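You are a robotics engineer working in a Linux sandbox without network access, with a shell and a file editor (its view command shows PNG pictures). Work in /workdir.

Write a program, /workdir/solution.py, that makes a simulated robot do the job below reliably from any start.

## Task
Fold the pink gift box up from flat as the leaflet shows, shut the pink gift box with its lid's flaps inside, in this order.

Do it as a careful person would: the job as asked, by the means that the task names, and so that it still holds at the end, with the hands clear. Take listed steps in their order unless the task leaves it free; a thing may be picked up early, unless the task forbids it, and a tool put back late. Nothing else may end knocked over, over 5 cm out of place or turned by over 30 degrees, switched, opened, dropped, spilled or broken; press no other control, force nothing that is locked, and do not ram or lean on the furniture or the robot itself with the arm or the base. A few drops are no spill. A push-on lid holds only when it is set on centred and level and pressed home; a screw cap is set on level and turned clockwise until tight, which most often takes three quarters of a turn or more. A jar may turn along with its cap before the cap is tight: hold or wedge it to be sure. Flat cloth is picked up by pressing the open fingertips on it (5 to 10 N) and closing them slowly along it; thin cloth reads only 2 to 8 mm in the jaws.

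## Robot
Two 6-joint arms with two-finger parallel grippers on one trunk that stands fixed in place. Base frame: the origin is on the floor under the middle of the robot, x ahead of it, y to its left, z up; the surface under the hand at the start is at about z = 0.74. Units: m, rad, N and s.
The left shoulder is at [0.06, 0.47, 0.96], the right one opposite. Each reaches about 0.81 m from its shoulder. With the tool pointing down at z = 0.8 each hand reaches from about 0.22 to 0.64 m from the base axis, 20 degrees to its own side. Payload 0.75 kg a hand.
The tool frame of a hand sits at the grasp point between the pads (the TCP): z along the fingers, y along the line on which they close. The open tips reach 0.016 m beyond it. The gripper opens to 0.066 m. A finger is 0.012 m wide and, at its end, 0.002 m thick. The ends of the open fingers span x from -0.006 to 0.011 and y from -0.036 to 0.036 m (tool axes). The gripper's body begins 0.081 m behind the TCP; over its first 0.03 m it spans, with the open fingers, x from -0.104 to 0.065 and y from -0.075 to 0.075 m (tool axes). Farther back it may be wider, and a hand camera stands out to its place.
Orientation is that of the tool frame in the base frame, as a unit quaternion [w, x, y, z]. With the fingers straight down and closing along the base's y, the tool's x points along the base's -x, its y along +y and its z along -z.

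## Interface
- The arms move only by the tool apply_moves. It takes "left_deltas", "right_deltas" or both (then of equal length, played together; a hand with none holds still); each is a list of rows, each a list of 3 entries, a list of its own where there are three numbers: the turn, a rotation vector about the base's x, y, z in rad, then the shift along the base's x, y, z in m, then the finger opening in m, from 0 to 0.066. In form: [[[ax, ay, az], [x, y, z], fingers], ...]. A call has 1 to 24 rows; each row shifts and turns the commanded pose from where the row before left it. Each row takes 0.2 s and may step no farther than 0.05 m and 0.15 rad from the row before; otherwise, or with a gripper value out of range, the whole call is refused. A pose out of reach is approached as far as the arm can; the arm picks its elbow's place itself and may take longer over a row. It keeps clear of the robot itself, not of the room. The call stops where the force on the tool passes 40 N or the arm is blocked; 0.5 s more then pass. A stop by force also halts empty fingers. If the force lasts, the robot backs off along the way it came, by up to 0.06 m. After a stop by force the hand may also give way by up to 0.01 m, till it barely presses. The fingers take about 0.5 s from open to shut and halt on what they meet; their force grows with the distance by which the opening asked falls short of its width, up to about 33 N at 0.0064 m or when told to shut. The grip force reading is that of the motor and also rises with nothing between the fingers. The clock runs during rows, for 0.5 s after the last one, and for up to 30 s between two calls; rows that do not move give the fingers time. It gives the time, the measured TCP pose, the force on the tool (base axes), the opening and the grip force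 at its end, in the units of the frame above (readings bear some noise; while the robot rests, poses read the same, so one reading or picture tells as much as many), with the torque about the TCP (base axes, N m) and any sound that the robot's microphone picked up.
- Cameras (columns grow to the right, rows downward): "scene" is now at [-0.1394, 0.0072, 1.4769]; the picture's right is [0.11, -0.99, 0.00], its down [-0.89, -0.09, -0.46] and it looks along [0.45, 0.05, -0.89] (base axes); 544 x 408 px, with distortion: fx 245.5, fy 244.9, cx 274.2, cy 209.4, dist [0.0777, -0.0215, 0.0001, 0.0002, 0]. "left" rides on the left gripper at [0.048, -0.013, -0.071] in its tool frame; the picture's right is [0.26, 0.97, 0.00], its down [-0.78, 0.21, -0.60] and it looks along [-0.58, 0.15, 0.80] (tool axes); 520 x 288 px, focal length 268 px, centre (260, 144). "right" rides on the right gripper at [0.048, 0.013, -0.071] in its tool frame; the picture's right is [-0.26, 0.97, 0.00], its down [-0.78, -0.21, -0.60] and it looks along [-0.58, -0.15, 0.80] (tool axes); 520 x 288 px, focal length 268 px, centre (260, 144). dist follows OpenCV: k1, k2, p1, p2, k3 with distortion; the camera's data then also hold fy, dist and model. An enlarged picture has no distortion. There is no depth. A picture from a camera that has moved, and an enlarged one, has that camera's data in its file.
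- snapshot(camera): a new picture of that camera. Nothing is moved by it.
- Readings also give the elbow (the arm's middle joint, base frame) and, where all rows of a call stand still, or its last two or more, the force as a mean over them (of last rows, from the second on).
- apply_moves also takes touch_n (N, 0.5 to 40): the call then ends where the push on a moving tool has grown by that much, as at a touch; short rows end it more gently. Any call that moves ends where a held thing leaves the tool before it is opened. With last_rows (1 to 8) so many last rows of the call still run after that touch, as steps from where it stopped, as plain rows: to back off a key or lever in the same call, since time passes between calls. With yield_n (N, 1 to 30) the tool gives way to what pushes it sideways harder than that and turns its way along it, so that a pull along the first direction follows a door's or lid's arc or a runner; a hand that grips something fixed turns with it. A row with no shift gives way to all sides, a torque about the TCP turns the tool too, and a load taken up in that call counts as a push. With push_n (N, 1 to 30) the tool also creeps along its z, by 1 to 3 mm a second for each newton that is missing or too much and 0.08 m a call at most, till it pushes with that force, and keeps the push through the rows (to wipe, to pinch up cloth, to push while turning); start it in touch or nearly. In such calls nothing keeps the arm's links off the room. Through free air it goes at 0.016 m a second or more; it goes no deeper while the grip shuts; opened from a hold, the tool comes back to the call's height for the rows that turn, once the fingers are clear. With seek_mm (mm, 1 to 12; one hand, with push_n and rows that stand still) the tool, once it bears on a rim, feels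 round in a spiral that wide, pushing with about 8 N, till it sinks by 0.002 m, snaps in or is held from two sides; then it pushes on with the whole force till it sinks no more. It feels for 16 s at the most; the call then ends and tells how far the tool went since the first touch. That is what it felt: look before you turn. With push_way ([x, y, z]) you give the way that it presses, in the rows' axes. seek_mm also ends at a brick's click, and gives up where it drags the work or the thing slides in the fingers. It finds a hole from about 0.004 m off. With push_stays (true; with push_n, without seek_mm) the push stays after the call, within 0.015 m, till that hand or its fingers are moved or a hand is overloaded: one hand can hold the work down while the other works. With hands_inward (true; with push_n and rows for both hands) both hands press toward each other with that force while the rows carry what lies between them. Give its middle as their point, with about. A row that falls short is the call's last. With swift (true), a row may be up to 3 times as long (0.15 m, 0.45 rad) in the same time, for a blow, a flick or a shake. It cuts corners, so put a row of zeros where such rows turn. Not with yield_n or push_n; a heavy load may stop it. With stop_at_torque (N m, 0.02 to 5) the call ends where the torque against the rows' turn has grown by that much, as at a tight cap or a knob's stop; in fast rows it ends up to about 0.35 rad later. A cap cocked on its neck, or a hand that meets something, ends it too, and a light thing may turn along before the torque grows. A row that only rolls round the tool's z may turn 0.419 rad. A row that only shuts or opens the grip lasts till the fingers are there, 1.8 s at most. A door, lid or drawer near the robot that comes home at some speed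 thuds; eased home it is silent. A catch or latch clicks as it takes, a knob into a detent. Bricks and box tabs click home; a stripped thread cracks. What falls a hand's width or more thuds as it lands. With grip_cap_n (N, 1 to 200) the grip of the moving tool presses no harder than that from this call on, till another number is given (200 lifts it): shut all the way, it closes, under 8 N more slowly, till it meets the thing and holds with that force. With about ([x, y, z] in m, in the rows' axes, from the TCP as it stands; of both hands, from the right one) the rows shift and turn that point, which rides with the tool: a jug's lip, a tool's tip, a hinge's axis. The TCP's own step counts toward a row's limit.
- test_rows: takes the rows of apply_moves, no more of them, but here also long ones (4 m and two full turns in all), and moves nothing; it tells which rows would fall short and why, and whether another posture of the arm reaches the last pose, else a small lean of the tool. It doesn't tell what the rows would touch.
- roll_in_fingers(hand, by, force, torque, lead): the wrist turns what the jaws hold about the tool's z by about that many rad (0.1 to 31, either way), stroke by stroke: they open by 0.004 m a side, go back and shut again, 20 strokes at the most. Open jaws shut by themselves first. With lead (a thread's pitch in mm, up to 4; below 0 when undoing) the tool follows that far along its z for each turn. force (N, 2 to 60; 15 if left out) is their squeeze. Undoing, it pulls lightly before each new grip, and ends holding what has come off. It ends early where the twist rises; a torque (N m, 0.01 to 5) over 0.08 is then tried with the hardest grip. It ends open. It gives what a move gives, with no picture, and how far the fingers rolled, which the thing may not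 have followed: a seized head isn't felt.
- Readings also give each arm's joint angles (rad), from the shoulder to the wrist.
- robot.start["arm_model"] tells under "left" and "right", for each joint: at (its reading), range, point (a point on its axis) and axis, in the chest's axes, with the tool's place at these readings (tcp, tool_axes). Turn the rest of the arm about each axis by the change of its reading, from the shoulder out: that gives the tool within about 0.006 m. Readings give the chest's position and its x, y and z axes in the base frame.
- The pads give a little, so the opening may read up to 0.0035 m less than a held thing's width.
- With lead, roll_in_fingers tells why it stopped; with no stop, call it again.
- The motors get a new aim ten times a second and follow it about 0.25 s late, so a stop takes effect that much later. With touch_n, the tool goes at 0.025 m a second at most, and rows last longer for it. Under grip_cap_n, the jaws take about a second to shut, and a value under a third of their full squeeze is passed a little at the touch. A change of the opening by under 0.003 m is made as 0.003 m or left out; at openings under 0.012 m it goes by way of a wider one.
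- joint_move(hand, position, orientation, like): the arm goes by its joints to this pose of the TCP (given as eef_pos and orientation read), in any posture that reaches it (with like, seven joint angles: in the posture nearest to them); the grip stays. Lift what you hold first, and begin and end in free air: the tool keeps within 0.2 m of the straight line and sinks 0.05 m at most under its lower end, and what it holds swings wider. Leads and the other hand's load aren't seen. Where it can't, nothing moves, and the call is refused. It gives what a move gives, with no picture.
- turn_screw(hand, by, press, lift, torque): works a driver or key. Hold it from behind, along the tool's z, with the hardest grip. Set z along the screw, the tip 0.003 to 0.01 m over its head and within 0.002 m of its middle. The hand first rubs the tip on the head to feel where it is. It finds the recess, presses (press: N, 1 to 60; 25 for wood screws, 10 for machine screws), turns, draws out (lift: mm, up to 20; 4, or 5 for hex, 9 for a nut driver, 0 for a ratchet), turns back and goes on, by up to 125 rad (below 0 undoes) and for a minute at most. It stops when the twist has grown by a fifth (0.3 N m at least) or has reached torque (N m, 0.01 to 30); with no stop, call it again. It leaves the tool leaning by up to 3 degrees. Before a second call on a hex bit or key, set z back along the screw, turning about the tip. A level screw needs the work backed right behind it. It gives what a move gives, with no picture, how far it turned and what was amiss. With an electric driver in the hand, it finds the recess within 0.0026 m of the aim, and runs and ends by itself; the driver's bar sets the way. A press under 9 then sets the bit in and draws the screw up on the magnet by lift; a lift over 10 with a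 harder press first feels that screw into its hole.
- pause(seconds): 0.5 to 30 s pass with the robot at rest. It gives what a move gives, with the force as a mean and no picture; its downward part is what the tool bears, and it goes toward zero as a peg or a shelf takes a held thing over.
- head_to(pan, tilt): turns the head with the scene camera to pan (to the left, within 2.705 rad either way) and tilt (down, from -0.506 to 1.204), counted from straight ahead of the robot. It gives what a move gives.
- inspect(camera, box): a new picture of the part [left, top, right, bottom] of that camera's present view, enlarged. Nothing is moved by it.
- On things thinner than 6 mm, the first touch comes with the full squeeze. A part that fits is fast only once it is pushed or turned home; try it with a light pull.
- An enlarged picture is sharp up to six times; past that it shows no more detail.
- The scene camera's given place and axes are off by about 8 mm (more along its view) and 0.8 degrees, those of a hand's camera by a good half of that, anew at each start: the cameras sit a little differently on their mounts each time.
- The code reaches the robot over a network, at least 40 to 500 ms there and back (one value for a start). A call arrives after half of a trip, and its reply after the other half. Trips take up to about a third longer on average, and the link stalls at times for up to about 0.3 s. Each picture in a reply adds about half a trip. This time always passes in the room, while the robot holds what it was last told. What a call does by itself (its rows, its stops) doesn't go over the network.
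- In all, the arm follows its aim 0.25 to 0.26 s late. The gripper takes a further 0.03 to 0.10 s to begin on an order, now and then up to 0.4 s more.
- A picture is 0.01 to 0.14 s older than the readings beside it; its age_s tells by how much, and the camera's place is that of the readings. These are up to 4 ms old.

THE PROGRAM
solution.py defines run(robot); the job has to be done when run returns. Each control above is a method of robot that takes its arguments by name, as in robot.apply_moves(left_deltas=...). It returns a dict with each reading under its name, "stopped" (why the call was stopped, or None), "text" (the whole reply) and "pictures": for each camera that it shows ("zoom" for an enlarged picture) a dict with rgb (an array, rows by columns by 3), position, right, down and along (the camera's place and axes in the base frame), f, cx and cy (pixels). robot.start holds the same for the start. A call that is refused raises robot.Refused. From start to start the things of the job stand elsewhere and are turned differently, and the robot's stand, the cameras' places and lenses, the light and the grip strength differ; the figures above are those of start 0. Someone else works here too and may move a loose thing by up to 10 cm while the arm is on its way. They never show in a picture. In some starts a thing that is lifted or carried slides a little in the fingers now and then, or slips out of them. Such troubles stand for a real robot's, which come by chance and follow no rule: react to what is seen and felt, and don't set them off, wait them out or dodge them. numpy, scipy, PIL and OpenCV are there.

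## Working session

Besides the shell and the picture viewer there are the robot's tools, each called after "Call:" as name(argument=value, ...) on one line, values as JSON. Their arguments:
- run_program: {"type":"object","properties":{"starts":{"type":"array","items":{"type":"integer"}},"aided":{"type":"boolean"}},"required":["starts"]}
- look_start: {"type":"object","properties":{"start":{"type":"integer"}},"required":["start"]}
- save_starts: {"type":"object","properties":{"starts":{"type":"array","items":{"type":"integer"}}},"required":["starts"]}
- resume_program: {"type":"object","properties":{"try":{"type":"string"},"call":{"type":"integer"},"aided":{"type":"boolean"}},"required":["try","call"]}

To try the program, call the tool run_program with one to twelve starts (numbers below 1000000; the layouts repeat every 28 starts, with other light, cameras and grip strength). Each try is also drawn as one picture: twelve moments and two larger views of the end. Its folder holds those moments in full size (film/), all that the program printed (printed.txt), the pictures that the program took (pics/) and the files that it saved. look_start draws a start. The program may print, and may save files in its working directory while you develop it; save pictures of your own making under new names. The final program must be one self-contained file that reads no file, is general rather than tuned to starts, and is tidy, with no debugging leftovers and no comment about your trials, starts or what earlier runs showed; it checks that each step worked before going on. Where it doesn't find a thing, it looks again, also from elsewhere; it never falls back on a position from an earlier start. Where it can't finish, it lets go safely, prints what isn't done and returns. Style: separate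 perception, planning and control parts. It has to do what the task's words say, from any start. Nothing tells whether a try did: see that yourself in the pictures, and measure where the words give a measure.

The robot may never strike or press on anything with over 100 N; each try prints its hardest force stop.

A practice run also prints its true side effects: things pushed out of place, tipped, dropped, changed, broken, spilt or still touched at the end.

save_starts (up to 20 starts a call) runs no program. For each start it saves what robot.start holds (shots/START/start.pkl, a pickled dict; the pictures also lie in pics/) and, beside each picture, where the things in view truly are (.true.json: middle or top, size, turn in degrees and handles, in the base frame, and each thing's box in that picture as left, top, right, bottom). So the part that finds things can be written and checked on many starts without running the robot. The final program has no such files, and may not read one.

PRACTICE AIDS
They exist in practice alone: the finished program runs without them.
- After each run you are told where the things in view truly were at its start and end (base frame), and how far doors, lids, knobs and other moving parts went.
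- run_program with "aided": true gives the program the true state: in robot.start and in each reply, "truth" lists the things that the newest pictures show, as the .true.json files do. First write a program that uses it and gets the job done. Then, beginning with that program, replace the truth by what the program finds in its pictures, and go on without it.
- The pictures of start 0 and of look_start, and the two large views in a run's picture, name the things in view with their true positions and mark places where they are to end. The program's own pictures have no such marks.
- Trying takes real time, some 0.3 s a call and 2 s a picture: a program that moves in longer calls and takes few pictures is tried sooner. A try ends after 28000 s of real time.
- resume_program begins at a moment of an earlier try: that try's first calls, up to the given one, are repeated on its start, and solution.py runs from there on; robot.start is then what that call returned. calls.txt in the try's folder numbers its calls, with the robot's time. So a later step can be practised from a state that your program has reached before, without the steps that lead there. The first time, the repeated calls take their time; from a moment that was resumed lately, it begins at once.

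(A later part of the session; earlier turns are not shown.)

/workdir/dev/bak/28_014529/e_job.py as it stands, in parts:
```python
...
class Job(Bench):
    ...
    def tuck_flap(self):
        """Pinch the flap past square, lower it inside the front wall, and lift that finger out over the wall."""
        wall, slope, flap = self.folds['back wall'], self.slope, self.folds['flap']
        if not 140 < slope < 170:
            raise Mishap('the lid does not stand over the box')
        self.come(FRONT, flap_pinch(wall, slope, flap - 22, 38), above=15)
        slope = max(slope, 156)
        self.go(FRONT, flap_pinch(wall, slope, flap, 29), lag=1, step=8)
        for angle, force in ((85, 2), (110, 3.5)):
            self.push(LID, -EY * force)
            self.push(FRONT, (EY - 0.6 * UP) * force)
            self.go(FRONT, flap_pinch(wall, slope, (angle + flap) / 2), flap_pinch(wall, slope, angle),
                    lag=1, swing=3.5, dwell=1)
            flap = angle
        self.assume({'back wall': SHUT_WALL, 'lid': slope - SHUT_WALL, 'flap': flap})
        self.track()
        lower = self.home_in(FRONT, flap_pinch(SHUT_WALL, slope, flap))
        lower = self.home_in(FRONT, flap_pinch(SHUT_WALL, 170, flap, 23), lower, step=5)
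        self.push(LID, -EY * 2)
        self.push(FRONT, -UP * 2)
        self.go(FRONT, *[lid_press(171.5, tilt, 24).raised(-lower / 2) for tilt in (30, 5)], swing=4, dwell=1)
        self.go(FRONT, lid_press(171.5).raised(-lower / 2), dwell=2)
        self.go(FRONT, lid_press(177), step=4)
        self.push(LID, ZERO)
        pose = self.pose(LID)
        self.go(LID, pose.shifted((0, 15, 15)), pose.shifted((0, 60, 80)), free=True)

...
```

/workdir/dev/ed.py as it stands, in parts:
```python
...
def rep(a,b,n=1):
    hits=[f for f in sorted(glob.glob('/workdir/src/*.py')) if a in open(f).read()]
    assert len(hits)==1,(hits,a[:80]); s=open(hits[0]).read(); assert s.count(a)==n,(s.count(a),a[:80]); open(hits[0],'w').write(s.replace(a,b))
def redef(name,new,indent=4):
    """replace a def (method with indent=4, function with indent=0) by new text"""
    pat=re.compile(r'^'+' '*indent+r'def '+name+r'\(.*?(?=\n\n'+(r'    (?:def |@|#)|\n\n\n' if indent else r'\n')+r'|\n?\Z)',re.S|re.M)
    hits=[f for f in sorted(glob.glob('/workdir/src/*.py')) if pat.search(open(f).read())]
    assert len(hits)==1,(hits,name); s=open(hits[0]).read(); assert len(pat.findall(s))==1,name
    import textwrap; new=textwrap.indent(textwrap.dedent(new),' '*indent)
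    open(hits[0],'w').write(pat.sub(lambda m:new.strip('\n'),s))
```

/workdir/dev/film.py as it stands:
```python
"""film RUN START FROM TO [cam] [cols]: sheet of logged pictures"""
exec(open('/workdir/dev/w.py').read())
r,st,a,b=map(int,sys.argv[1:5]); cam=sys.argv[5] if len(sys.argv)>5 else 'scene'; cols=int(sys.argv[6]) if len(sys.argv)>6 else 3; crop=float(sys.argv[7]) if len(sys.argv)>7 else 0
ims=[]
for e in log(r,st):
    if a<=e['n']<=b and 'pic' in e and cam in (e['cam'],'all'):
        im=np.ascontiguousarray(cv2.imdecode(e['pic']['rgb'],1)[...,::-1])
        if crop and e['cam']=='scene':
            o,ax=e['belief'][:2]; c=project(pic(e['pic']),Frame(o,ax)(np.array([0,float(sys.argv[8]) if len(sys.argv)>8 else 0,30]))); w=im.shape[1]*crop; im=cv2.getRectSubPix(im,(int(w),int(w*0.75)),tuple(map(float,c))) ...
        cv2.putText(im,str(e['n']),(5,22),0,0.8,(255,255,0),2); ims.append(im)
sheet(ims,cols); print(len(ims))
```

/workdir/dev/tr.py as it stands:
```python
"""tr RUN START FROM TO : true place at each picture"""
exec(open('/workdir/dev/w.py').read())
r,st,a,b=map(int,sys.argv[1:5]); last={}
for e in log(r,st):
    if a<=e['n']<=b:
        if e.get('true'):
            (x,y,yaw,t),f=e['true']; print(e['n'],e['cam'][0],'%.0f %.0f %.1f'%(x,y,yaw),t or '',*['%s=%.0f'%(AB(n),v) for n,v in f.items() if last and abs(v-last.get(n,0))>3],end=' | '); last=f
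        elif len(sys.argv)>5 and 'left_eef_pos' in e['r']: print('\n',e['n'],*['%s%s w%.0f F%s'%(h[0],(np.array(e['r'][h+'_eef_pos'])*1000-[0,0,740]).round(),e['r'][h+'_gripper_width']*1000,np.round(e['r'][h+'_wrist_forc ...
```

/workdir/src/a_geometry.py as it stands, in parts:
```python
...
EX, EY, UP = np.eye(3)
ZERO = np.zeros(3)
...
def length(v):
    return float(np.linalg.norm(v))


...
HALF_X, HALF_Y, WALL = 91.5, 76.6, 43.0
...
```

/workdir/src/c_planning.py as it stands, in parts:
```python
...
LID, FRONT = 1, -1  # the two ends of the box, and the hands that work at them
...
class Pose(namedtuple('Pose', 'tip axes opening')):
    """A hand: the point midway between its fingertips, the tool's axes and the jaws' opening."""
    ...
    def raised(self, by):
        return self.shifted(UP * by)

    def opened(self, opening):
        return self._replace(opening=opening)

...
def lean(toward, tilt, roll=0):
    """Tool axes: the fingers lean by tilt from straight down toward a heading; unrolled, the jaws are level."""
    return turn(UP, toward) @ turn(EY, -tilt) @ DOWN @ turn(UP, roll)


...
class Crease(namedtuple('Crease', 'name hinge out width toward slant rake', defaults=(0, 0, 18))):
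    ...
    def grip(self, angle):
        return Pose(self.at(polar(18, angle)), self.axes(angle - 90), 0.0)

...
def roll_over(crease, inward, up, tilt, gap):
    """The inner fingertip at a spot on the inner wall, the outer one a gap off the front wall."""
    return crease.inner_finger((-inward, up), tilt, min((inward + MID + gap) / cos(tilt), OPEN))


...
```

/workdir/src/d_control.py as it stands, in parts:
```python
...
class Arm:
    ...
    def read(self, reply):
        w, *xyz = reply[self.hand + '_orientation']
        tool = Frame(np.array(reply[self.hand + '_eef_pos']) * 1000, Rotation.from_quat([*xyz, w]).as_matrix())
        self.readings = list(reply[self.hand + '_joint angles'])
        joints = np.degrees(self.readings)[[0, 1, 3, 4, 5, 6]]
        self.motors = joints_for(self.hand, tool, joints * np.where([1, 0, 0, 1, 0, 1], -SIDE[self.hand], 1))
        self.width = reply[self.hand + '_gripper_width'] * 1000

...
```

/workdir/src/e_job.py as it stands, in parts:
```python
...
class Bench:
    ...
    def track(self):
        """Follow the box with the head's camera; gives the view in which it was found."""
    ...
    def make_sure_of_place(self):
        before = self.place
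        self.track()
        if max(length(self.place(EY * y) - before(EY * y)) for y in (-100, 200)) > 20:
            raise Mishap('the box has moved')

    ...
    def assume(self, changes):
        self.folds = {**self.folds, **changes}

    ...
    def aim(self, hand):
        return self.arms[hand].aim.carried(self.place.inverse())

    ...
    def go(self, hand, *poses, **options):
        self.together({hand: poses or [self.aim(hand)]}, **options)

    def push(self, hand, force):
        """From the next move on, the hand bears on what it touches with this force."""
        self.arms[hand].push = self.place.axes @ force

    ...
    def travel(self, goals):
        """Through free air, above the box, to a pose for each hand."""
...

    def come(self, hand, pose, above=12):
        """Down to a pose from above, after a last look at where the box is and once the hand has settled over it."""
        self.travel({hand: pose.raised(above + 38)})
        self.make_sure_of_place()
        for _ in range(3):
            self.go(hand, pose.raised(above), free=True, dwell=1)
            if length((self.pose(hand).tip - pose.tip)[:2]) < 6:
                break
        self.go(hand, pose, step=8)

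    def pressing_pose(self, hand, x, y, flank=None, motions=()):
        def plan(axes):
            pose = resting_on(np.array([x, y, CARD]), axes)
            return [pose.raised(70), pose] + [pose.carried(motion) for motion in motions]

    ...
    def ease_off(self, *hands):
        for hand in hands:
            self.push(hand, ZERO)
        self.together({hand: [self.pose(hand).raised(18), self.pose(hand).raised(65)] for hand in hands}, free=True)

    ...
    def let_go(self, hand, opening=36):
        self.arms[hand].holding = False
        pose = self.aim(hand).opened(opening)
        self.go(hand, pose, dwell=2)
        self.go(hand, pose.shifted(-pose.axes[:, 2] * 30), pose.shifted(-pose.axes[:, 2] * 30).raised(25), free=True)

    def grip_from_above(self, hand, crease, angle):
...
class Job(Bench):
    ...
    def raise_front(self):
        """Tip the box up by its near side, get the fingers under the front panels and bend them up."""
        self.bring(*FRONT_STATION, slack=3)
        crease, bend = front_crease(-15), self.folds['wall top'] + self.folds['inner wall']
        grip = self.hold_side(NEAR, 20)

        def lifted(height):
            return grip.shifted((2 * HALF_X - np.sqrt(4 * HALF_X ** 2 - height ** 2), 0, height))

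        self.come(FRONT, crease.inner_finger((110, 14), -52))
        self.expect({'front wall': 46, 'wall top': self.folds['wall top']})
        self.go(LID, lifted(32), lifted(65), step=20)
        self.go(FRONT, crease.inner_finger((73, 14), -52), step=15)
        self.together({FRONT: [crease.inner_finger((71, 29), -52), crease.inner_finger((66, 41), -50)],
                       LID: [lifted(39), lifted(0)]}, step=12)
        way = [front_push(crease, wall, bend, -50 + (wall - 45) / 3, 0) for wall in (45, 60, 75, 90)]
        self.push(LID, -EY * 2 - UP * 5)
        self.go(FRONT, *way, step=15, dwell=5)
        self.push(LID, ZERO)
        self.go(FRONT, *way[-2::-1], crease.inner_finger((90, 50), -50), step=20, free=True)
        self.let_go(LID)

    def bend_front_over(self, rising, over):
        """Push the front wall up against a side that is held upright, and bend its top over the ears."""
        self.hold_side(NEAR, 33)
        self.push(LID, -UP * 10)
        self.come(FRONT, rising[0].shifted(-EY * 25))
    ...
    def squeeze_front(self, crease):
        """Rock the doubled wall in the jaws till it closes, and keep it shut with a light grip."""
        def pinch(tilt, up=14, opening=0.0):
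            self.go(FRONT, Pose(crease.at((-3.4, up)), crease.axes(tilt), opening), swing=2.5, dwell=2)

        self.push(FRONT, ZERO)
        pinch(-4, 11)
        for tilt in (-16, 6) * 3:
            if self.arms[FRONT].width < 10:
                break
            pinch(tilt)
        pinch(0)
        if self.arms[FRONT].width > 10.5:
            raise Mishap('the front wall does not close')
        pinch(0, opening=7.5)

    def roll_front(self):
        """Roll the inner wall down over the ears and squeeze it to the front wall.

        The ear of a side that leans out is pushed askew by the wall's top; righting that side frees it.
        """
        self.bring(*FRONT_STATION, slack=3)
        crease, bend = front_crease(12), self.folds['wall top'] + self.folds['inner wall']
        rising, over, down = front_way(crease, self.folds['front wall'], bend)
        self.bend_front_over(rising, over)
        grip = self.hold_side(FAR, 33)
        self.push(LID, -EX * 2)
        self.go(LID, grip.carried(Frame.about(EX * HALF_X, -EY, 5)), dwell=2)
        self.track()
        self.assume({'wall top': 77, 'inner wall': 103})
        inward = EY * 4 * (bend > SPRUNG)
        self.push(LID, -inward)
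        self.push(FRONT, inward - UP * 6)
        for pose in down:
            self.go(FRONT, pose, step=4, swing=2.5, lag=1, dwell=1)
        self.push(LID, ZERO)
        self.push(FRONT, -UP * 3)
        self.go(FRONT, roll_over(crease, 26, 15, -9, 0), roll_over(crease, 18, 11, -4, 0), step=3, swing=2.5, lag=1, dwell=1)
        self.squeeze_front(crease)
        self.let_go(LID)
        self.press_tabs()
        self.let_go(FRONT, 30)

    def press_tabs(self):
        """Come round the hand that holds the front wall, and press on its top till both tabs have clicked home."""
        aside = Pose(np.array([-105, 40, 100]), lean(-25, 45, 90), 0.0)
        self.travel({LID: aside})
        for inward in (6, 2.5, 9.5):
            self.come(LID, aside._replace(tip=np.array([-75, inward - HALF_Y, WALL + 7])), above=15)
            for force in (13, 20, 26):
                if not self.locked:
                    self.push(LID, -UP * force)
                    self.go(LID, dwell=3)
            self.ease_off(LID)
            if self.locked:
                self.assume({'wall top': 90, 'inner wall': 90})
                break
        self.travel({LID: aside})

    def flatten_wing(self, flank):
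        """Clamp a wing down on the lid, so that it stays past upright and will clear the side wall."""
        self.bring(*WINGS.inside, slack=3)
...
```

```bash
cd /workdir && sed -n 325,410p src/e_job.py; cat src/c_planning.py
```

```text
            self.grip_from_above(hand, crease, start)
        else:
            beside, rising, closing = scoop_way(crease, max(start, 0))
            self.hold_down(-hand, self.pressing_pose(-hand, *holder, flank=NEAR if crease.out[0] > 0 else FAR))
            self.come(hand, beside, above=24)
            self.go(hand, rising[0].shifted(crease.out), step=6)
            self.push(hand, -crease.out * 4)
            self.push(-hand, crease.out * 2.4 - UP * 13)
            self.go(hand, *rising, step=7)
            self.push(hand, -crease.out * 2)
            self.shut_on_card(hand, *closing)
            self.push(hand, ZERO)
            self.push(-hand, -UP * 13)
        self.go(hand, crease.grip(90))
        if start <= 58:
            self.ease_off(-hand)

    def bend(self, hand, crease, top):
        """Bend the gripped panel over, and let it go where it will come to rest."""
        rest = 0.65 * (top - 18.5)
        self.go(hand, *[crease.grip(angle).raised(2) for angle in np.linspace(90, top, 4)[1:]], dwell=8)
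        self.go(hand, *[crease.grip(angle).raised(1) for angle in np.linspace(top, rest + 4, 4)[1:]])
        self.expect({crease.name: rest})
        self.let_go(hand)

    def best_slant(self, hand, crease, slants=SLANTS, extra=lambda crease: []):
        """A way to work at a crease in which the arm can scoop the panel up and bend it."""
        start = np.clip(self.folds[crease.name], 0, 58)

        def plan(option):
            beside, rising, _ = scoop_way(option, start)
            return [beside, beside.raised(50), *rising[::3], *map(option.grip, (90, 105, 120, 135)), *extra(option)]

        while crease.rake > 8 and trunk_room(self.arms[hand], plan(crease)[0].carried(self.place)) < 4:
            crease = crease._replace(rake=crease.rake - 2)
        return self.choose(hand, crease.slants(slants), plan)

    def start_pair(self, pair):
        """Lift the near panel at the table's edge, crack the far crease by hoisting it, and fold the near one."""
        self.bring(*pair.at_edge)
        hand = FRONT
        near = self.best_slant(hand, pair.spot(NEAR), extra=lambda crease: hoist_way(crease, 56))
        far = pair.crease(FAR, pair.middle + 0.8 * pair.apart, -hand)
        self.take(hand, near, (15, pair.middle + 50))
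        self.expect({near.name: 90})
        self.hold_down(-hand, self.pressing_pose(-hand, *far.at((0.6 * far.width, 0))[:2]), 12)
        self.expect({'far wing': 10, far.name: 24})
        way = hoist_way(near, 56)
        self.go(hand, *way[1:], step=20, dwell=8)
        self.push(-hand, ZERO)
        pose = self.pose(-hand)
        self.go(-hand, pose.shifted((5, 0, 20)), pose.shifted((10, 30, 80)), free=True)
        self.stand_back(pair.middle, -hand)
        self.go(hand, *way[-2::-1], step=20)
        self.bend(hand, near, 135)

    def fold_up(self, pair, flank):
        hand, crease = flank, pair.spot(flank)
        flat = flank == NEAR and self.folds[crease.name] < 20
        self.bring(*(pair.at_edge if flank == NEAR else pair.inside), slack=1.5 if flat else 3)
        crease = self.best_slant(hand, crease)
        self.take(hand, crease, (-15 * flank, pair.middle - flank * 50))
        self.stand_back(pair.middle, -hand)
        self.bend(hand, crease, 135)

    def fold_ear(self, flank, end):
        self.bring(70, 48 * end, slack=3)
        name = f'{FLANKS[flank]} {ENDS[end]} ear'
        start = self.folds[name]
        angles = np.linspace(start, 155, 9)
        flip = self.choose(end, (-1, 1), lambda option: [ear_grip(flank, end, start, option).raised(50)] + [
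            ear_grip(flank, end, angle, option) for angle in angles])
        grip = ear_grip(flank, end, start, flip)
        top = unfold(self.folds)[name]((flank * 124, end * (EAR_Y + 34), MID))
        aside = (top - grip.tip) * [1, 1, 0]
        self.hold_down(-end, wall_top() if self.locked else self.pressing_pose(-end, 0, -end * 145))
        self.expect({name: start})
        self.come(end, grip.opened(50).shifted(aside), above=32)
        self.shut_on_card(end, grip.opened(25).shifted(aside / 2), grip)
        self.go(end, *[ear_grip(flank, end, angle, flip).raised(4) for angle in angles], swing=7.5, dwell=8)
        self.go(end, *[ear_grip(flank, end, angle, flip).raised(2) for angle in (130, 105, 85)], swing=8)
        self.expect({name: 84})
        self.let_go(end, 30)
        self.ease_off(-end)

    def hold_side(self, flank, y):


# ======================================================================== planning

LID, FRONT = 1, -1  # the two ends of the box, and the hands that work at them
NEAR, FAR = -1, 1
FLANKS = {NEAR: 'near', FAR: 'far'}
ENDS = {FRONT: 'front', LID: 'back'}
RAKE = {NEAR: 18, FAR: 5}
SLANTS = range(0, 51, 5)
DOWN = np.diag([-1.0, 1.0, -1.0])
MID = CARD / 2
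SHUT_WALL = 87  # the back wall's angle once the lid's wings have hooked in behind the ears
SPRUNG = 70  # a bend at the front wall's top that shows it has been rolled in before


class Pose(namedtuple('Pose', 'tip axes opening')):
    """A hand: the point midway between its fingertips, the tool's axes and the jaws' opening."""

    def shifted(self, by):
        return self._replace(tip=self.tip + by)

    def raised(self, by):
        return self.shifted(UP * by)

    def opened(self, opening):
        return self._replace(opening=opening)

    def carried(self, frame):
        return Pose(frame(self.tip), frame.axes @ self.axes * [1, frame.handedness, 1], self.opening)

    @property
    def tool(self):
        return Frame(self.tip - self.axes @ TIP, self.axes)


def lean(toward, tilt, roll=0):
    """Tool axes: the fingers lean by tilt from straight down toward a heading; unrolled, the jaws are level."""
    return turn(UP, toward) @ turn(EY, -tilt) @ DOWN @ turn(UP, roll)


def finger_at(point, axes, opening, way):
    """The pose that has, of the two fingertips, the one farther along this way at the point."""
    return Pose(point - np.sign(axes[:, 1] @ way) * axes[:, 1] * opening / 2, axes, opening)


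def resting_on(point, axes, overlap=0):
    """Shut fingers whose lower edge rests on a point, so far behind their tips."""
    downward = -np.sign(round(axes[2, 0], 3)) * axes[:, 0]
    return Pose(point + axes[:, 2] * overlap - downward * (TIP_HALF_WIDTH + 0.1 * overlap), axes, 0.0)


def trunk_room(arm, pose):
    return tool_frame(arm.hand, joints_for(arm.hand, pose.tool) - arm.offsets)(HAND_BODY)[:, 0].min() - TRUNK


def elbow_room(arm, poses):
    """The least margin, over these poses, from the joints' limits, a straight wrist, the table and the trunk."""
    joints, room = None, np.inf
    for pose in poses:
        joints = joints_for(arm.hand, pose.tool, joints)
        room = min(room, 2 * (67 - joints[1]), joints[2] - 29, joints[4] - 10, 115 - joints[4],
                   160 - abs(joints[3]), 160 - abs(joints[5]),
                   pose.tool(HAND_BODY)[:, 2].min() - TABLE_Z - 12, trunk_room(arm, pose) + 3)
    return room


def first_in_reach(arm, place, options, plan):
    """The first option whose planned poses leave the arm room enough, else the one that leaves most."""
    best = []
    for option in options:
        best.append((elbow_room(arm, [pose.carried(place) for pose in plan(option)]), option))
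        if best[-1][0] > 6:
            break
    return max(best, key=lambda entry: entry[0])[1]


def on_edge(toward, tilt, flank=FAR):
    """Leaning tool axes with one finger above the other, and the long side of the hand's body toward a flank."""
    return min((lean(toward, tilt, roll) for roll in (90, -90)), key=lambda axes: flank * axes[0, 0])


def leans(toward, tilt, flank):
    """Tool axes for a pressing hand, the wished-for ones first; with a flank, on edge toward it."""
    options = [(swing, other) for swing in range(-40, 41, 10) for other in range(15, 51, 5)]
    return [on_edge(toward + swing, other, flank) if flank else lean(toward + swing, other)
            for swing, other in sorted(options, key=lambda option: abs(option[0]) / 2 + abs(option[1] - tilt))]


def polar(radius, angle, behind=0.0):
    """In a crease's cross-section (outward, up): a point of a panel at this angle, or so far behind it."""
    return np.array([radius * cos(angle) + behind * sin(angle), radius * sin(angle) - behind * cos(angle)])


class Crease(namedtuple('Crease', 'name hinge out width toward slant rake', defaults=(0, 0, 18))):
    """A spot on a crease at which a hand works, with its jaws across the crease.

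    out: the way in which the panel lies when flat. The fingers lean along the crease, toward a
    heading, by slant. A tilt above zero tips the hand's body inward, over the box; to scoop the
    panel up, it is tipped outward by rake.
    """

    def at(self, spot):
        return self.hinge + self.out * spot[0] + UP * spot[1]

    def axes(self, tilt):
        return turn(np.cross(self.out, UP), tilt) @ lean(self.toward, self.slant)

    def outer_finger(self, spot, tilt, opening):
        return finger_at(self.at(spot), self.axes(tilt), opening, self.out)

    def inner_finger(self, spot, tilt, opening=0.0):
        return finger_at(self.at(spot), self.axes(tilt), opening, -self.out)

    def behind_edge(self, angle, tilt, depth, gap, opening=OPEN):
        """The outer finger a gap outside the panel's edge, its tip so deep below that edge."""
        return self.outer_finger(polar(self.width, angle) + polar(-depth, 90 + tilt, MID + gap), tilt, opening)

    def grip(self, angle):
        return Pose(self.at(polar(18, angle)), self.axes(angle - 90), 0.0)

    def clamp(self, angle, pin=-42, depth=9):
        """The inner fingertip pins the card inside the crease; the outer finger holds the panel at this angle."""
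        span = polar(self.width, angle, MID) - (pin, MID)
        opening = np.sqrt(max(span @ span - depth ** 2, 0))
        tilt = heading(span) - heading((opening, depth))
        if angle > 90 + tilt:
            span = polar(self.width - depth, angle, MID) - (pin, MID)
            tilt, opening = heading(span), length(span)
        return self.inner_finger((pin, MID), tilt, min(opening - 2, OPEN))

    def slants(self, choices=SLANTS):
        return [self._replace(slant=slant) for slant in sorted(choices, key=lambda slant: abs(slant - self.slant))]


def side_crease(flank, y, hand):
    hinge = np.array([flank * HALF_X, y, MID])
    return Crease(FLANKS[flank] + ' side', hinge, flank * EX, 43.5, -90 * hand, 20, RAKE[flank])


def side_holds(flank, y, hand, slant=20):
    """Ways to hold an upright side wall; the more the hand leans, the higher it grips, to clear the box's end."""
    gap = EAR_Y - hand * y
    return [crease._replace(hinge=crease.at((0, np.clip(52 - gap * cos(crease.slant) / sin(crease.slant + 1), 0, 12))))
            for crease in side_crease(flank, y, hand)._replace(slant=slant).slants()]


def wing_crease(flank, y, hand):
    hinge = np.array([flank * LID_X, y, MID])
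    return Crease(FLANKS[flank] + ' wing', hinge, flank * EX, 35.4, -90 * hand, 20, RAKE[flank])


def front_crease(x, y=-HALF_Y):
    return Crease('front wall', np.array([x, y, MID]), -EY, WALL)


FLAP_CREASE = Crease('flap', np.array([-58, LID_END, MID]), EY, FLAP)


def scoop_way(crease, start):
    """The poses that scoop a panel up with the outer finger: beside it, raising it, and closing on it."""
    tilt, angles = -crease.rake, np.linspace(start, 70, 8)
    upright = 90 + 0.8 * tilt
    if start < 14:
        depths, gap = crease.rake * (0.89 - angles / 360), 3.7 + 0.35 * crease.rake
    else:
        depths, gap = np.full(8, min(crease.width * sin(start) - 4.5, 16)), 10
    return (crease.behind_edge(start, tilt, depths[0], gap),
            [crease.behind_edge(angle, tilt, depth, -2) for angle, depth in zip(angles, depths)],
            [crease.behind_edge(upright, upright - 90, 17, 0, opening) for opening in (OPEN, 50, 35, 20, 8)]
            + [crease.grip(upright)])


def hoist_way(crease, top):
    """Gripping a near panel, lift the card so that it tips over about the matching far crease."""
    span = 2 * abs(crease.hinge[0])
    return [crease.grip(90).shifted(span * np.array([1 - cos(angle), 0, sin(angle)]))
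            for angle in np.linspace(0, top, 7)]


def ear_grip(flank, end, angle, flip):
    """The grip on an ear at this angle to its side wall, which is tipped outward a little as the ear goes round."""
    along = np.array([-flank * sin(angle), end * cos(angle), 0])
    across = flip * np.array([flank * cos(angle), end * sin(angle), 0])
    tipped = turn(EY, flank * 9 * abs(sin(angle)) ** 0.7)
    return Pose(np.array([flank * HALF_X, end * EAR_Y, 0]) + tipped @ (UP * 22 + along * 34),
                tipped @ np.c_[np.cross(across, -UP), across, -UP], 0.0)


def front_push(crease, wall, bend, tilt, opening):
    """The inner fingertip behind the inner wall, for this angle of the front wall and this bend at its top."""
    return crease.inner_finger(polar(WALL, wall) + polar(35, wall + bend, MID), tilt, opening)


def front_way(crease, start, bend):
    """The poses that push the front wall upright, that bend its top over the ears, and that begin to roll it down.

    The inner finger pushes behind the inner wall; if that is bent away already, the outer one takes the front wall.
    """
    def outside(wall, tilt, opening):
        return crease.outer_finger(polar(30, wall, MID), tilt, opening)

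    walls = np.linspace(start, 90, 4)
    if bend > SPRUNG:
        return ([outside(wall, -35, OPEN) for wall in walls], [outside(90, -35, 44), roll_over(crease, 34, 51, -27, 2)],
                [outside(92, -30, 42), outside(92, -10, 38), roll_over(crease, 32, 22, -6, -1)])
    bend = max(bend, 0)
    return ([front_push(crease, wall, bend, -30, 55) for wall in walls],
            [front_push(crease, 90, angle, -27, 55) for angle in np.linspace(bend, 78, 4)[1:]]
            + [front_push(crease, 89, 80, -27, 55)],
            [roll_over(crease, 37, 33, -22, 6), roll_over(crease, 32, 22, -16, 2)])


def roll_over(crease, inward, up, tilt, gap):
    """The inner fingertip at a spot on the inner wall, the outer one a gap off the front wall."""
    return crease.inner_finger((-inward, up), tilt, min((inward + MID + gap) / cos(tilt), OPEN))


def wall_top():
    """Shut fingers that rest on the finished front wall."""
    return resting_on(np.array([0, -HALF_Y + 8, WALL + CARD]), lean(90, 50, 180), overlap=12)


def lid_point(wall, slope, along, above=MID):
    """A point over the lid's outer face; slope is the sum of the back wall's and the lid's angles."""
    y, z = polar(WALL, wall) + polar(along, slope, above)
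    return np.array([0, HALF_Y + y, MID + z])


PROP = np.array([0, HALF_Y + MID, 27.5])


def under_lid(y, z):
    """The upper finger of the hand behind the box at this spot, the lower one clear of the table."""
    opening = np.clip((z - 58.5) * 2 / sin(70), 0, OPEN)
    return finger_at(np.array([0, y, z]), on_edge(-90, 70), opening, UP)


def lid_prop(tilt):
    """The lower finger against the upright back wall; the less the tilt, the farther the upper one bends the lid."""
    return finger_at(PROP, on_edge(-90, tilt), OPEN, -UP)


def flap_pinch(wall, slope, flap, radius=25):
    """One fingertip on the lid close to its end, the other on the flap."""
    upper = lid_point(wall, slope, LID_LENGTH - 20)
    span = upper - lid_point(wall, slope, LID_LENGTH, 0) - np.r_[0, polar(radius, slope + flap, MID)]
    return finger_at(upper, on_edge(90, heading(span[1:])), min(length(span), OPEN), EY)


def lid_press(slope, tilt=5, opening=52):
    """One fingertip on the lid close to its end, the other beyond that end."""
    return finger_at(lid_point(SHUT_WALL, slope, LID_LENGTH - 20), on_edge(90, tilt), opening, EY)


def calibration_poses(hand):
    """Poses over the blank that tell the errors of an arm's joints apart."""
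    side = SIDE[hand]
    return [Pose(np.array([x, side * y, TABLE_Z + z]), lean(-side * toward, tilt, side * roll), OPEN)
            for x, y, z, toward, tilt, roll in ((370, 170, 90, 0, 0, 0), (450, 130, 80, 0, -25, 0),
                                                (500, 70, 90, 90, 30, 0), (400, 120, 90, 90, 0, 0),
                                                (390, 20, 90, 90, 40, 0), (380, 100, 90, 90, 30, 90),
                                                (400, 30, 110, 90, 50, 180), (370, 130, 120, 90, 60, 100))]
```

```bash
cd /workdir && dev/o 86 34 | awk '/rolling/{f=1} f' | head -70
```

```text
260 == rolling the front wall in t=508
295  track 434 -33 4.4 tilt 3 ERR 10 3 -1.6
295 MISHAP the box has moved roll_front:1551/press_tabs:1559/come:1222
296   . off 6.4 z 2.95 tilt 3 435 -33 4 L[-88 -78 101]e[ 3 2 -2]w0 F[ -1 -77 23]e[3 3 8]w9
303  seen 436 -45 3.5   IW=64(saw 87) WT=42(saw 17) FW=51
303 == rolling the front wall in t=590
354  track 419 -33 2.2 tilt 5 ERR 10 3 -1.8
354 MISHAP the box has moved roll_front:1551/press_tabs:1559/come:1222
355   . off 6.3 z 3.08 tilt 5 419 -33 2 L[-82 -81 102]e[ 3 2 -1]w0 F[ 4 -77 27]e[ 2 6 11]w8
362  seen 419 -30 2.8   IW=64(saw 86) WT=41(saw 17) FW=52(saw 56)
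362 == rolling the front wall in t=701
400  track 426 -19 5.4 tilt 4 ERR 9 2 -1.9
400 MISHAP the box has moved roll_front:1551/press_tabs:1559/come:1222
401   . off 6.4 z 3.33 tilt 4 426 -19 5 L[-85 -81 101]e[ 2 1 -2]w0 F[ 3 -77 23]e[3 5 8]w9
408  seen 422 -18 6.3   IW=65(saw 78) NFE=83(saw 90) WT=41(saw 27) FFE=82(saw 90)
408 == rolling the front wall in t=788
445  track 427 -9 7.9 tilt 3 ERR 7 2 -1.8
464  track 424 -7 8.2 tilt 2 ERR 5 2 -1.7
478  seen 421 -7 8.8   IW=66(saw 87) NFE=83(saw 90) WT=41(saw 17) FW=52(saw 56) FFE=82(saw 90)
478 == rolling the front wall in t=916
478 UNDONE rolling the front wall in
478 end t=916
```

```bash
cd /workdir && python3 dev/tr.py 86 34 268 296 lr; python3 dev/film.py 86 34 278 297 all 3
```

```text
 268 l[342.  -6.  39.] w2 F[ 2. -3. 14.] r[ 459. -238.   68.] w54 F[2. 0. 3.] 
 269 l[342.  -6.  39.] w2 F[ 2. -4. 14.] r[ 460. -238.   58.] w54 F[2. 1. 3.] 
 270 l[341.  -7.  40.] w2 F[1. 2. 0.] r[ 455. -150.   88.] w54 F[-7. -6.  2.] 
 271 l[341.  -6.  40.] w2 F[-0.  2.  1.] r[ 457. -122.   66.] w54 F[-7. -8.  9.] 
 272 l[343.  -6.  41.] w2 F[ 3. -5. -7.] r[ 458. -123.   64.] w55 F[-2.  0.  9.] 
 273 l[343.  -6.  41.] w36 F[ 0.  0. -4.] r[ 458. -124.   64.] w55 F[-2.  1.  8.] 
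 274 l[342.   9.  91.] w36 F[ 0. -1. -6.] r[ 458. -124.   64.] w55 F[-2.  0.  8.] 
 275 l[341.  12. 102.] w36 F[ 5. -8. -5.] r[ 458. -124.   64.] w55 F[-1.  1.  7.] 
 276 l[527.  11. 112.] w50 F[-14.  10.   1.] r[ 458. -124.   64.] w55 F[-1.  0.  7.] 277 s 428 -37 4.1  | 
 278 l[524.  10.  77.] w50 F[-0.  2.  3.] r[ 458. -124.   64.] w55 F[-1.  0.  6.] 
 279 l[527.  14.  42.] w50 F[-3.  2.  2.] r[ 458. -124.   64.] w55 F[-1.  1.  8.] 
 280 l[525.  14.  42.] w2 F[ 16. -10.   0.] r[ 458. -124.   63.] w55 F[-1. -0.  7.] 
 281 l[522.  14.  42.] w2 F[11. -7.  0.] r[ 457. -125.   63.] w55 F[-1.  1.  6.] 282 s 427 -38 4.7  WT=69 FFE=90 FS=92 | 
 283 l[525.  18.  42.] w2 F[ 2. -1. -1.] r[ 457. -110.   47.] w48 F[-6. -5.  8.] 
 284 l[524.  16.  42.] w2 F[ 2. -1. -0.] r[ 452. -105.   37.] w38 F[-6. -4.  7.] 
 285 l[525.  17.  43.] w2 F[-8.  6.  1.] r[ 448. -106.   31.] w19 F[2. 2. 2.] 
 286 l[527.  17.  49.] w2 F[14. -9. -6.] r[ 451. -106.   35.] w19 F[ 5.  3. -4.] 
 287 l[528.  16.  52.] w2 F[13. -8. -5.] r[ 452. -111.   38.] w9 F[10.  9. -2.] 
 288 l[528.  15.  55.] w2 F[10. -5. -4.] r[ 451. -112.   40.] w8 F[-11. -11.   0.] 
 289 l[529.  16.  55.] w2 F[10. -4. -4.] r[ 451. -111.   40.] w9 F[-10. -10.   2.] 
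 290 l[522.   9.  56.] w36 F[ 4. -3. -4.] r[ 450. -108.   41.] w9 F[-8. -7.  0.] 
 291 l[527.  26. 105.] w36 F[12. -9. -4.] r[ 450. -108.   41.] w9 F[-6. -6.  2.] 
 292 l[524.  28. 104.] w36 F[-2.  1.  2.] r[ 450. -108.   41.] w9 F[-6. -5.  2.] 
 293 l[309.   4. 104.] w0 F[  2. -11.  -5.] r[ 450. -108.   41.] w9 F[-5. -4.  1.] 
 294 l[ 354. -104.  107.] w0 F[-4. 13.  2.] r[ 450. -108.   41.] w9 F[-3. -4.  1.] 295 s 434 -33 4.4 3 IW=110 | 296 s 435 -33 4.1 3 | 3
```

View /tmp/m.png

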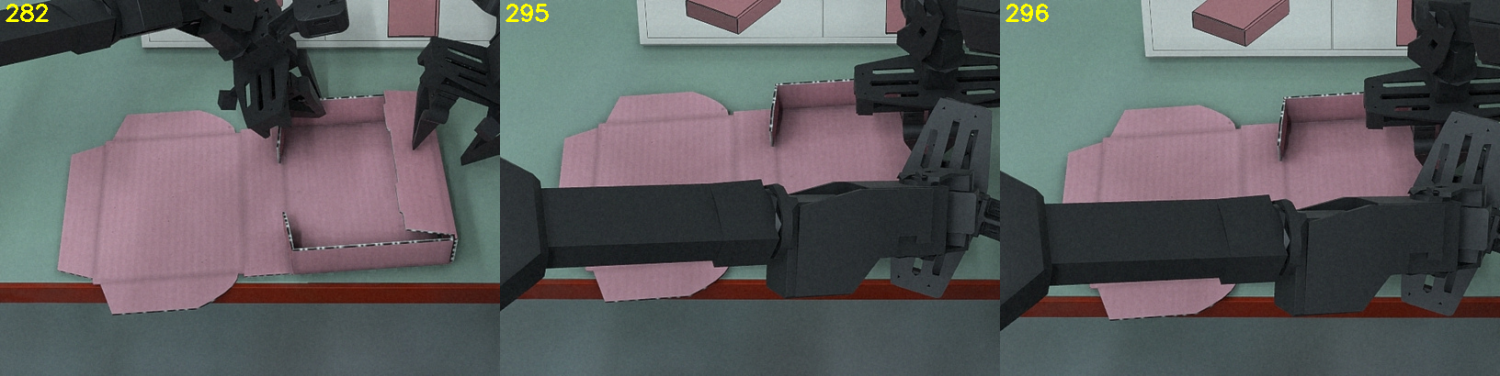

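```bash
cd /workdir && cat dev/ed.py && python3 - <<'EOF'
exec(open('/workdir/dev/ed.py').read())
redef('come','''def come(self, hand, pose, above=12):
    """To a pose from above, after a last look at where the box is."""
    self.travel({hand: pose.raised(above + 38)})
    self.make_sure_of_place()
    self.sink(hand, pose, above)

def sink(self, hand, pose, above):
    """Down to a pose, once the hand has settled over it."""
    for _ in range(3):
        self.go(hand, pose.raised(above), free=True, dwell=1)
        if length((self.pose(hand).tip - pose.tip)[:2]) < 6:
            break
    self.go(hand, pose, step=8)
''')
rep('''        self.push(FRONT, ZERO)
        pinch(-4, 11)
''','''        self.push(FRONT, -UP * 2)
        pinch(-4, 11)
''')
rep('''        pinch(0, opening=7.5)
''','''        self.push(FRONT, -UP * 7)
        pinch(0, opening=7.5)
''')
rep('''        self.push(LID, -EX * 2)
        self.go(LID, grip.carried''','''        self.push(LID, -EX * 2 - UP * 4)
        self.go(LID, grip.carried''')
rep('''        self.push(LID, -inward)
''','''        self.push(LID, -inward - UP * 6)
''')
rep('''        self.push(LID, ZERO)
        self.push(FRONT, -UP * 3)
        self.go(FRONT, roll_over(crease, 26, 15, -9, 0), roll_over(crease, 18, 11, -4, 0), step=3, swing=2.5, lag=1, dwell=1)
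        self.squeeze_front(crease)
        self.let_go(LID)
        self.press_tabs()
        self.let_go(FRONT, 30)
''','''        self.push(LID, -UP * 6)
        self.push(FRONT, -UP * 3)
        self.go(FRONT, roll_over(crease, 26, 15, -9, 0), roll_over(crease, 18, 11, -4, 0),
                step=3, swing=2.5, lag=1, dwell=1)
        self.squeeze_front(crease)
        self.let_go(LID)
        if not self.locked:
            self.press_tabs()
        if self.locked:
            self.assume({'wall top': 90, 'inner wall': 90})
        self.let_go(FRONT, 30)
''')
redef('press_tabs','''def press_tabs(self):
    """Come round the hand that holds the front wall, and press on its top till both tabs have clicked home."""
    aside = Pose(np.array([-105, 40, 100]), lean(-25, 45, 90), 0.0)
    self.track()
    self.travel({LID: aside})
    for inward in (6, 2.5, 9.5):
        pose = aside._replace(tip=np.array([-75, inward - HALF_Y, WALL + 7]))
        self.travel({LID: pose.raised(50)})
        self.sink(LID, pose, 15)
        for force in (13, 20, 26):
            if not self.locked:
                self.push(LID, -UP * force)
                self.go(LID, dwell=3)
        self.ease_off(LID)
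        if self.locked:
            break
    self.travel({LID: aside})
''')
rep('''        self.arms[hand].holding = False
        pose = self.aim(hand).opened(opening)
        self.go(hand, pose, dwell=2)
''','''        self.arms[hand].holding = False
        pose = self.aim(hand).opened(opening)
        self.go(hand, pose, dwell=2)
        self.push(hand, ZERO)
''')
EOF
grep -n "let_go" src/e_job.py; sed -n '/def let_go/,/^$/p' src/e_job.py
```

```text
import glob,re
def rep(a,b,n=1):
    hits=[f for f in sorted(glob.glob('/workdir/src/*.py')) if a in open(f).read()]
    assert len(hits)==1,(hits,a[:80]); s=open(hits[0]).read(); assert s.count(a)==n,(s.count(a),a[:80]); open(hits[0],'w').write(s.replace(a,b))
def redef(name,new,indent=4):
    """replace a def (method with indent=4, function with indent=0) by new text"""
    pat=re.compile(r'^'+' '*indent+r'def '+name+r'\(.*?(?=\n\n'+(r'    (?:def |@|#)|\n\n\n' if indent else r'\n')+r'|\n?\Z)',re.S|re.M)
    hits=[f for f in sorted(glob.glob('/workdir/src/*.py')) if pat.search(open(f).read())]
    assert len(hits)==1,(hits,name); s=open(hits[0]).read(); assert len(pat.findall(s))==1,name
    import textwrap; new=textwrap.indent(textwrap.dedent(new),' '*indent)
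    open(hits[0],'w').write(pat.sub(lambda m:new.strip('\n'),s))
210:    def let_go(self, hand, opening=36):
299:        self.let_go(hand)
353:        self.let_go(hand)
412:        self.let_go(end, 30)
443:        self.let_go(LID)
460:        self.let_go(LID)
503:        self.let_go(LID)
508:        self.let_go(FRONT, 30)
568:        self.let_go(LID, 40)
    def let_go(self, hand, opening=36):
        self.arms[hand].holding = False
        pose = self.aim(hand).opened(opening)
        self.go(hand, pose, dwell=2)
        self.push(hand, ZERO)
        self.go(hand, pose.shifted(-pose.axes[:, 2] * 30), pose.shifted(-pose.axes[:, 2] * 30).raised(25), free=True)
```

```bash
cd /workdir && dev/mk watch=rolling
```

```text
(no output)
```

Call:
run_program(starts=[34,38,39,41,40,32,33,35,36,42,44,29], aided=true)

```text
start 34: the program ran to its end; ended at 1124 s after 570 calls; force stops 1, the hardest at 40 N; side effects: none; picture: runs/087_start34/film.png
truly, at the start (base frame, m): pink gift box middle [0.472, -0.111, 0.741], turned -1.0 degrees; pink gift box left front ear middle [0.357, -0.209, 0.741], turned to -0.0 degrees (shut 90.0, open 0.0); pink gift box left lid wing middle [0.372, 0.085, 0.741], turned to 0.0 degrees (shut 90.0, open 0.0); pink gift box left back ear middle [0.36, -0.011, 0.741], turned to 0.0 degrees (shut 90.0, open 0.0); pink gift box wall top middle [0.469, -0.234, 0.741], turned to -0.0 degrees (shut 90.0, open 0.0); pink gift box front wall middle [0.47, -0.209, 0.741], turned to -0.0 degrees (shut 90.0, open 0.0); pink gift box inner wall middle [0.469, -0.258, 0.741], turned to 0.0 degrees (shut 90.0, open 0.0); pink gift box left side middle [0.358, -0.109, 0.741], turned to 0.0 degrees (shut 90.0, open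 0.0); pink gift box lid middle [0.475, 0.08, 0.741], turned to 0.0 degrees (shut 90.0, open 0.0); pink gift box back wall middle [0.473, -0.013, 0.741], turned to -0.0 degrees (shut 90.0, open 0.0); pink gift box right front ear middle [0.583, -0.213, 0.741], turned to -0.0 degrees (shut 90.0, open 0.0); pink gift box lid flap middle [0.477, 0.169, 0.741], turned to 0.0 degrees (shut 90.0, open 0.0); pink gift box right side middle [0.585, -0.113, 0.741], turned to 0.0 degrees (shut 90.0, open 0.0); pink gift box right lid wing middle [0.578, 0.081, 0.741], turned to 0.0 degrees (shut 90.0, open 0.0); pink gift box right back ear middle [0.586, -0.015, 0.741], turned to 0.0 degrees (shut 90.0, open 0.0)
truly, at the end (base frame, m): pink gift box middle [0.418, 0.007, 0.741], turned -1.0 degrees; pink gift box wall top middle [0.417, -0.067, 0.784], turned to 91.1 degrees (shut 90.0, open 0.0); pink gift box front wall middle [0.417, -0.07, 0.763], turned to 89.3 degrees (shut 90.0, open 0.0); pink gift box inner wall middle [0.418, -0.063, 0.763], turned to 88.0 degrees (shut 90.0, open 0.0); pink gift box lid flap middle [0.418, -0.058, 0.764], turned to 85.4 degrees (shut 90.0, open 0.0); pink gift box back wall middle [0.419, 0.085, 0.763], turned to 87.2 degrees (shut 90.0, open 0.0); pink gift box left back ear middle [0.352, 0.081, 0.763], turned to 89.3 degrees (shut 90.0, open 0.0); pink gift box lid middle [0.418, 0.014, 0.783], turned to 94.1 degrees (shut 90.0, open 0.0); pink gift box left side middle [0.327, 0.008, 0.763], turned to 89.4 degrees (shut 90.0, open 0.0); pink gift box left lid wing middle [0.334, 0.013, 0.767], turned to 98.4 degrees (shut 90.0, open 0.0); pink gift box right lid wing middle [0.503, 0.011, 0.767], turned to 98.6 degrees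 (shut 90.0, open 0.0); pink gift box right side middle [0.51, 0.006, 0.763], turned to 89.4 degrees (shut 90.0, open 0.0); blue vent cap middle [0.495, 0.56, 0.748], turned -90.0 degrees; leaflet middle [0.727, 0.0, 0.873], turned -90.0 degrees; refill bottle middle [0.585, 0.56, 0.767], turned -90.0 degrees
truly, parts that move: pink gift box left front ear turns from 90 (shut) to 0 (open) degrees: -0 at the start, -0.3 to 150.5 on the way, 89.5 at the end; pink gift box left lid wing turns from 90 (shut) to 0 (open) degrees: 0 at the start, -1.5 to 172 on the way, 98.4 at the end; pink gift box left back ear turns from 90 (shut) to 0 (open) degrees: 0 at the start, 0 to 148.2 on the way, 89.3 at the end; pink gift box wall top turns from 90 (shut) to 0 (open) degrees: -0 at the start, -0.2 to 98.5 on the way, 91.1 at the end; pink gift box front wall turns from 90 (shut) to 0 (open) degrees: -0 at the start, -1.4 to 91.4 on the way, 89.3 at the end; pink gift box inner wall turns from 90 (shut) to 0 (open) degrees: 0 at the start, 0 to 111 on the way, 88 at the end; pink gift box left side turns from 90 (shut) to 0 (open) degrees: 0 at the start, 0 to 133.9 on the way, 89.4 at the end; pink gift box lid turns from 90 (shut) to 0 (open) degrees: 0 at the start, -1.7 to 94.1 on the way, 94.1 at the end
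While rolling the front wall in: a move was stopped in row 4 (left hand): the force on the tool passed its limit at 40 N.

start 38: the program ran to its end; ended at 1045 s after 589 calls; force stops 0; side effects: none; picture: runs/087_start38/film.png
truly, at the start (base frame, m): pink gift box middle [0.463, -0.047, 0.741], turned 21.0 degrees; pink gift box lid middle [0.396, 0.132, 0.741], turned to 0.0 degrees (shut 90.0, open 0.0); pink gift box lid flap middle [0.364, 0.215, 0.741], turned to 0.0 degrees (shut 90.0, open 0.0); pink gift box left lid wing middle [0.298, 0.098, 0.741], turned to 0.0 degrees (shut 90.0, open 0.0); pink gift box right lid wing middle [0.491, 0.171, 0.741], turned to 0.0 degrees (shut 90.0, open 0.0); pink gift box back wall middle [0.429, 0.045, 0.741], turned to -0.0 degrees (shut 90.0, open 0.0); pink gift box left front ear middle [0.393, -0.181, 0.741], turned to -0.0 degrees (shut 90.0, open 0.0); pink gift box left back ear middle [0.323, 0.005, 0.741], turned to 0.0 degrees (shut 90.0, open 0.0); pink gift box right back ear middle [0.534, 0.084, 0.741], turned to 0.0 degrees (shut 90.0, open 0.0); pink gift box left side middle [0.357, -0.087, 0.741], turned to 0.0 degrees (shut 90.0, open 0.0); pink gift box wall top middle [0.507, -0.162, 0.741], turned to 0.0 degrees (shut 90.0, open 0.0); pink gift box inner wall middle [0.515, -0.185, 0.741], turned to 0.0 degrees (shut 90.0, open 0.0); pink gift box front wall middle [0.498, -0.139, 0.741], turned to -0.0 degrees (shut 90.0, open 0.0); pink gift box right side middle [0.569, -0.007, 0.741], turned to 0.0 degrees (shut 90.0, open 0.0); pink gift box right front ear middle [0.604, -0.101, 0.741], turned to 0.0 degrees (shut 90.0, open 0.0); leaflet middle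 [0.744, 0.035, 0.873], turned -92.0 degrees
truly, at the end (base frame, m): pink gift box middle [0.413, 0.005, 0.741], turned -1.0 degrees; pink gift box wall top middle [0.411, -0.069, 0.785], turned to 90.1 degrees (shut 90.0, open 0.0); pink gift box front wall middle [0.411, -0.072, 0.763], turned to 89.3 degrees (shut 90.0, open 0.0); pink gift box inner wall middle [0.411, -0.065, 0.763], turned to 89.0 degrees (shut 90.0, open 0.0); pink gift box lid flap middle [0.412, -0.06, 0.764], turned to 85.6 degrees (shut 90.0, open 0.0); pink gift box back wall middle [0.414, 0.082, 0.763], turned to 87.2 degrees (shut 90.0, open 0.0); pink gift box left back ear middle [0.347, 0.079, 0.763], turned to 89.4 degrees (shut 90.0, open 0.0); pink gift box lid middle [0.413, 0.012, 0.783], turned to 93.9 degrees (shut 90.0, open 0.0); pink gift box left side middle [0.321, 0.006, 0.763], turned to 89.3 degrees (shut 90.0, open 0.0); pink gift box left lid wing middle [0.328, 0.011, 0.767], turned to 97.6 degrees (shut 90.0, open 0.0); pink gift box right lid wing middle [0.497, 0.008, 0.767], turned to 98.3 degrees (shut 90.0, open 0.0); pink gift box right side middle [0.504, 0.003, 0.763], turned to 89.3 degrees (shut 90.0, open 0.0); blue vent cap middle [0.495, 0.56, 0.748], turned -90.0 degrees; refill bottle middle [0.585, 0.56, 0.767], turned -90.0 degrees; leaflet middle [0.744, 0.035, 0.873], turned -92.0 degrees
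truly, parts that move: pink gift box lid turns from 90 (shut) to 0 (open) degrees: 0 at the start, -1.7 to 93.9 on the way, 93.9 at the end; pink gift box lid flap turns from 90 (shut) to 0 (open) degrees: 0 at the start, 0 to 118.4 on the way, 85.6 at the end; pink gift box left lid wing turns from 90 (shut) to 0 (open) degrees: 0 at the start, -1.5 to 172 on the way, 97.6 at the end; pink gift box right lid wing turns from 90 (shut) to 0 (open) degrees: 0 at the start, 0 to 172 on the way, 98.3 at the end; pink gift box back wall turns from 90 (shut) to 0 (open) degrees: -0 at the start, -1.4 to 90.6 on the way, 87.2 at the end; pink gift box left front ear turns from 90 (shut) to 0 (open) degrees: -0 at the start, -0.1 to 152.2 on the way, 89.5 at the end; pink gift box left back ear turns from 90 (shut) to 0 (open) degrees: 0 at the start, 0 to 151.4 on the way, 89.4 at the end; pink gift box right back ear turns from 90 (shut) to 0 (open) degrees: 0 at the start, -0.6 to 150.1 on the way, 89.4 at the end

start 39: the program ran to its end; ended at 998 s after 578 calls; force stops 0; side effects: none; picture: runs/087_start39/film.png
truly, at the start (base frame, m): pink gift box middle [0.431, -0.038, 0.741], turned 9.0 degrees; pink gift box left front ear middle [0.335, -0.155, 0.741], turned to -0.0 degrees (shut 90.0, open 0.0); pink gift box inner wall middle [0.454, -0.184, 0.741], turned to 0.0 degrees (shut 90.0, open 0.0); pink gift box wall top middle [0.45, -0.16, 0.741], turned to -0.0 degrees (shut 90.0, open 0.0); pink gift box front wall middle [0.446, -0.136, 0.741], turned to -0.0 degrees (shut 90.0, open 0.0); pink gift box left side middle [0.319, -0.056, 0.741], turned to 0.0 degrees (shut 90.0, open 0.0); pink gift box right front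 ear middle [0.558, -0.12, 0.741], turned to -0.0 degrees (shut 90.0, open 0.0); pink gift box left lid wing middle [0.299, 0.137, 0.741], turned to 0.0 degrees (shut 90.0, open 0.0); pink gift box left back ear middle [0.304, 0.041, 0.741], turned to 0.0 degrees (shut 90.0, open 0.0); pink gift box right side middle [0.543, -0.021, 0.741], turned to 0.0 degrees (shut 90.0, open 0.0); pink gift box back wall middle [0.416, 0.059, 0.741], turned to -0.0 degrees (shut 90.0, open 0.0); pink gift box lid middle [0.401, 0.151, 0.741], turned to 0.0 degrees (shut 90.0, open 0.0); pink gift box lid flap middle [0.388, 0.238, 0.741], turned to 0.0 degrees (shut 90.0, open 0.0); pink gift box right back ear middle [0.527, 0.075, 0.741], turned to 0.0 degrees (shut 90.0, open 0.0); pink gift box right lid wing middle [0.503, 0.169, 0.741], turned to 0.0 degrees (shut 90.0, open 0.0); leaflet middle [0.698, 0.027, 0.873], turned -90.0 degrees
truly, at the end (base frame, m): pink gift box middle [0.408, 0.005, 0.741], turned -1.0 degrees; pink gift box wall top middle [0.407, -0.069, 0.784], turned to 91.1 degrees (shut 90.0, open 0.0); pink gift box front wall middle [0.407, -0.072, 0.763], turned to 89.3 degrees (shut 90.0, open 0.0); pink gift box inner wall middle [0.407, -0.065, 0.763], turned to 88.0 degrees (shut 90.0, open 0.0); pink gift box lid flap middle [0.407, -0.06, 0.764], turned to 85.3 degrees (shut 90.0, open 0.0); pink gift box back wall middle [0.41, 0.082, 0.763], turned to 87.2 degrees (shut 90.0, open 0.0); pink gift box left back ear middle [0.343, 0.08, 0.763], turned to 89.3 degrees (shut 90.0, open 0.0); pink gift box lid middle [0.409, 0.012, 0.783], turned to 94.3 degrees (shut 90.0, open 0.0); pink gift box left side middle [0.317, 0.007, 0.763], turned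 to 89.4 degrees (shut 90.0, open 0.0); pink gift box left lid wing middle [0.324, 0.011, 0.766], turned to 98.7 degrees (shut 90.0, open 0.0); pink gift box right lid wing middle [0.493, 0.008, 0.766], turned to 98.5 degrees (shut 90.0, open 0.0); pink gift box right side middle [0.5, 0.003, 0.763], turned to 89.4 degrees (shut 90.0, open 0.0); blue vent cap middle [0.445, 0.56, 0.748], turned -90.0 degrees; refill bottle middle [0.535, 0.56, 0.767], turned -90.0 degrees; leaflet middle [0.698, 0.027, 0.873], turned -90.0 degrees
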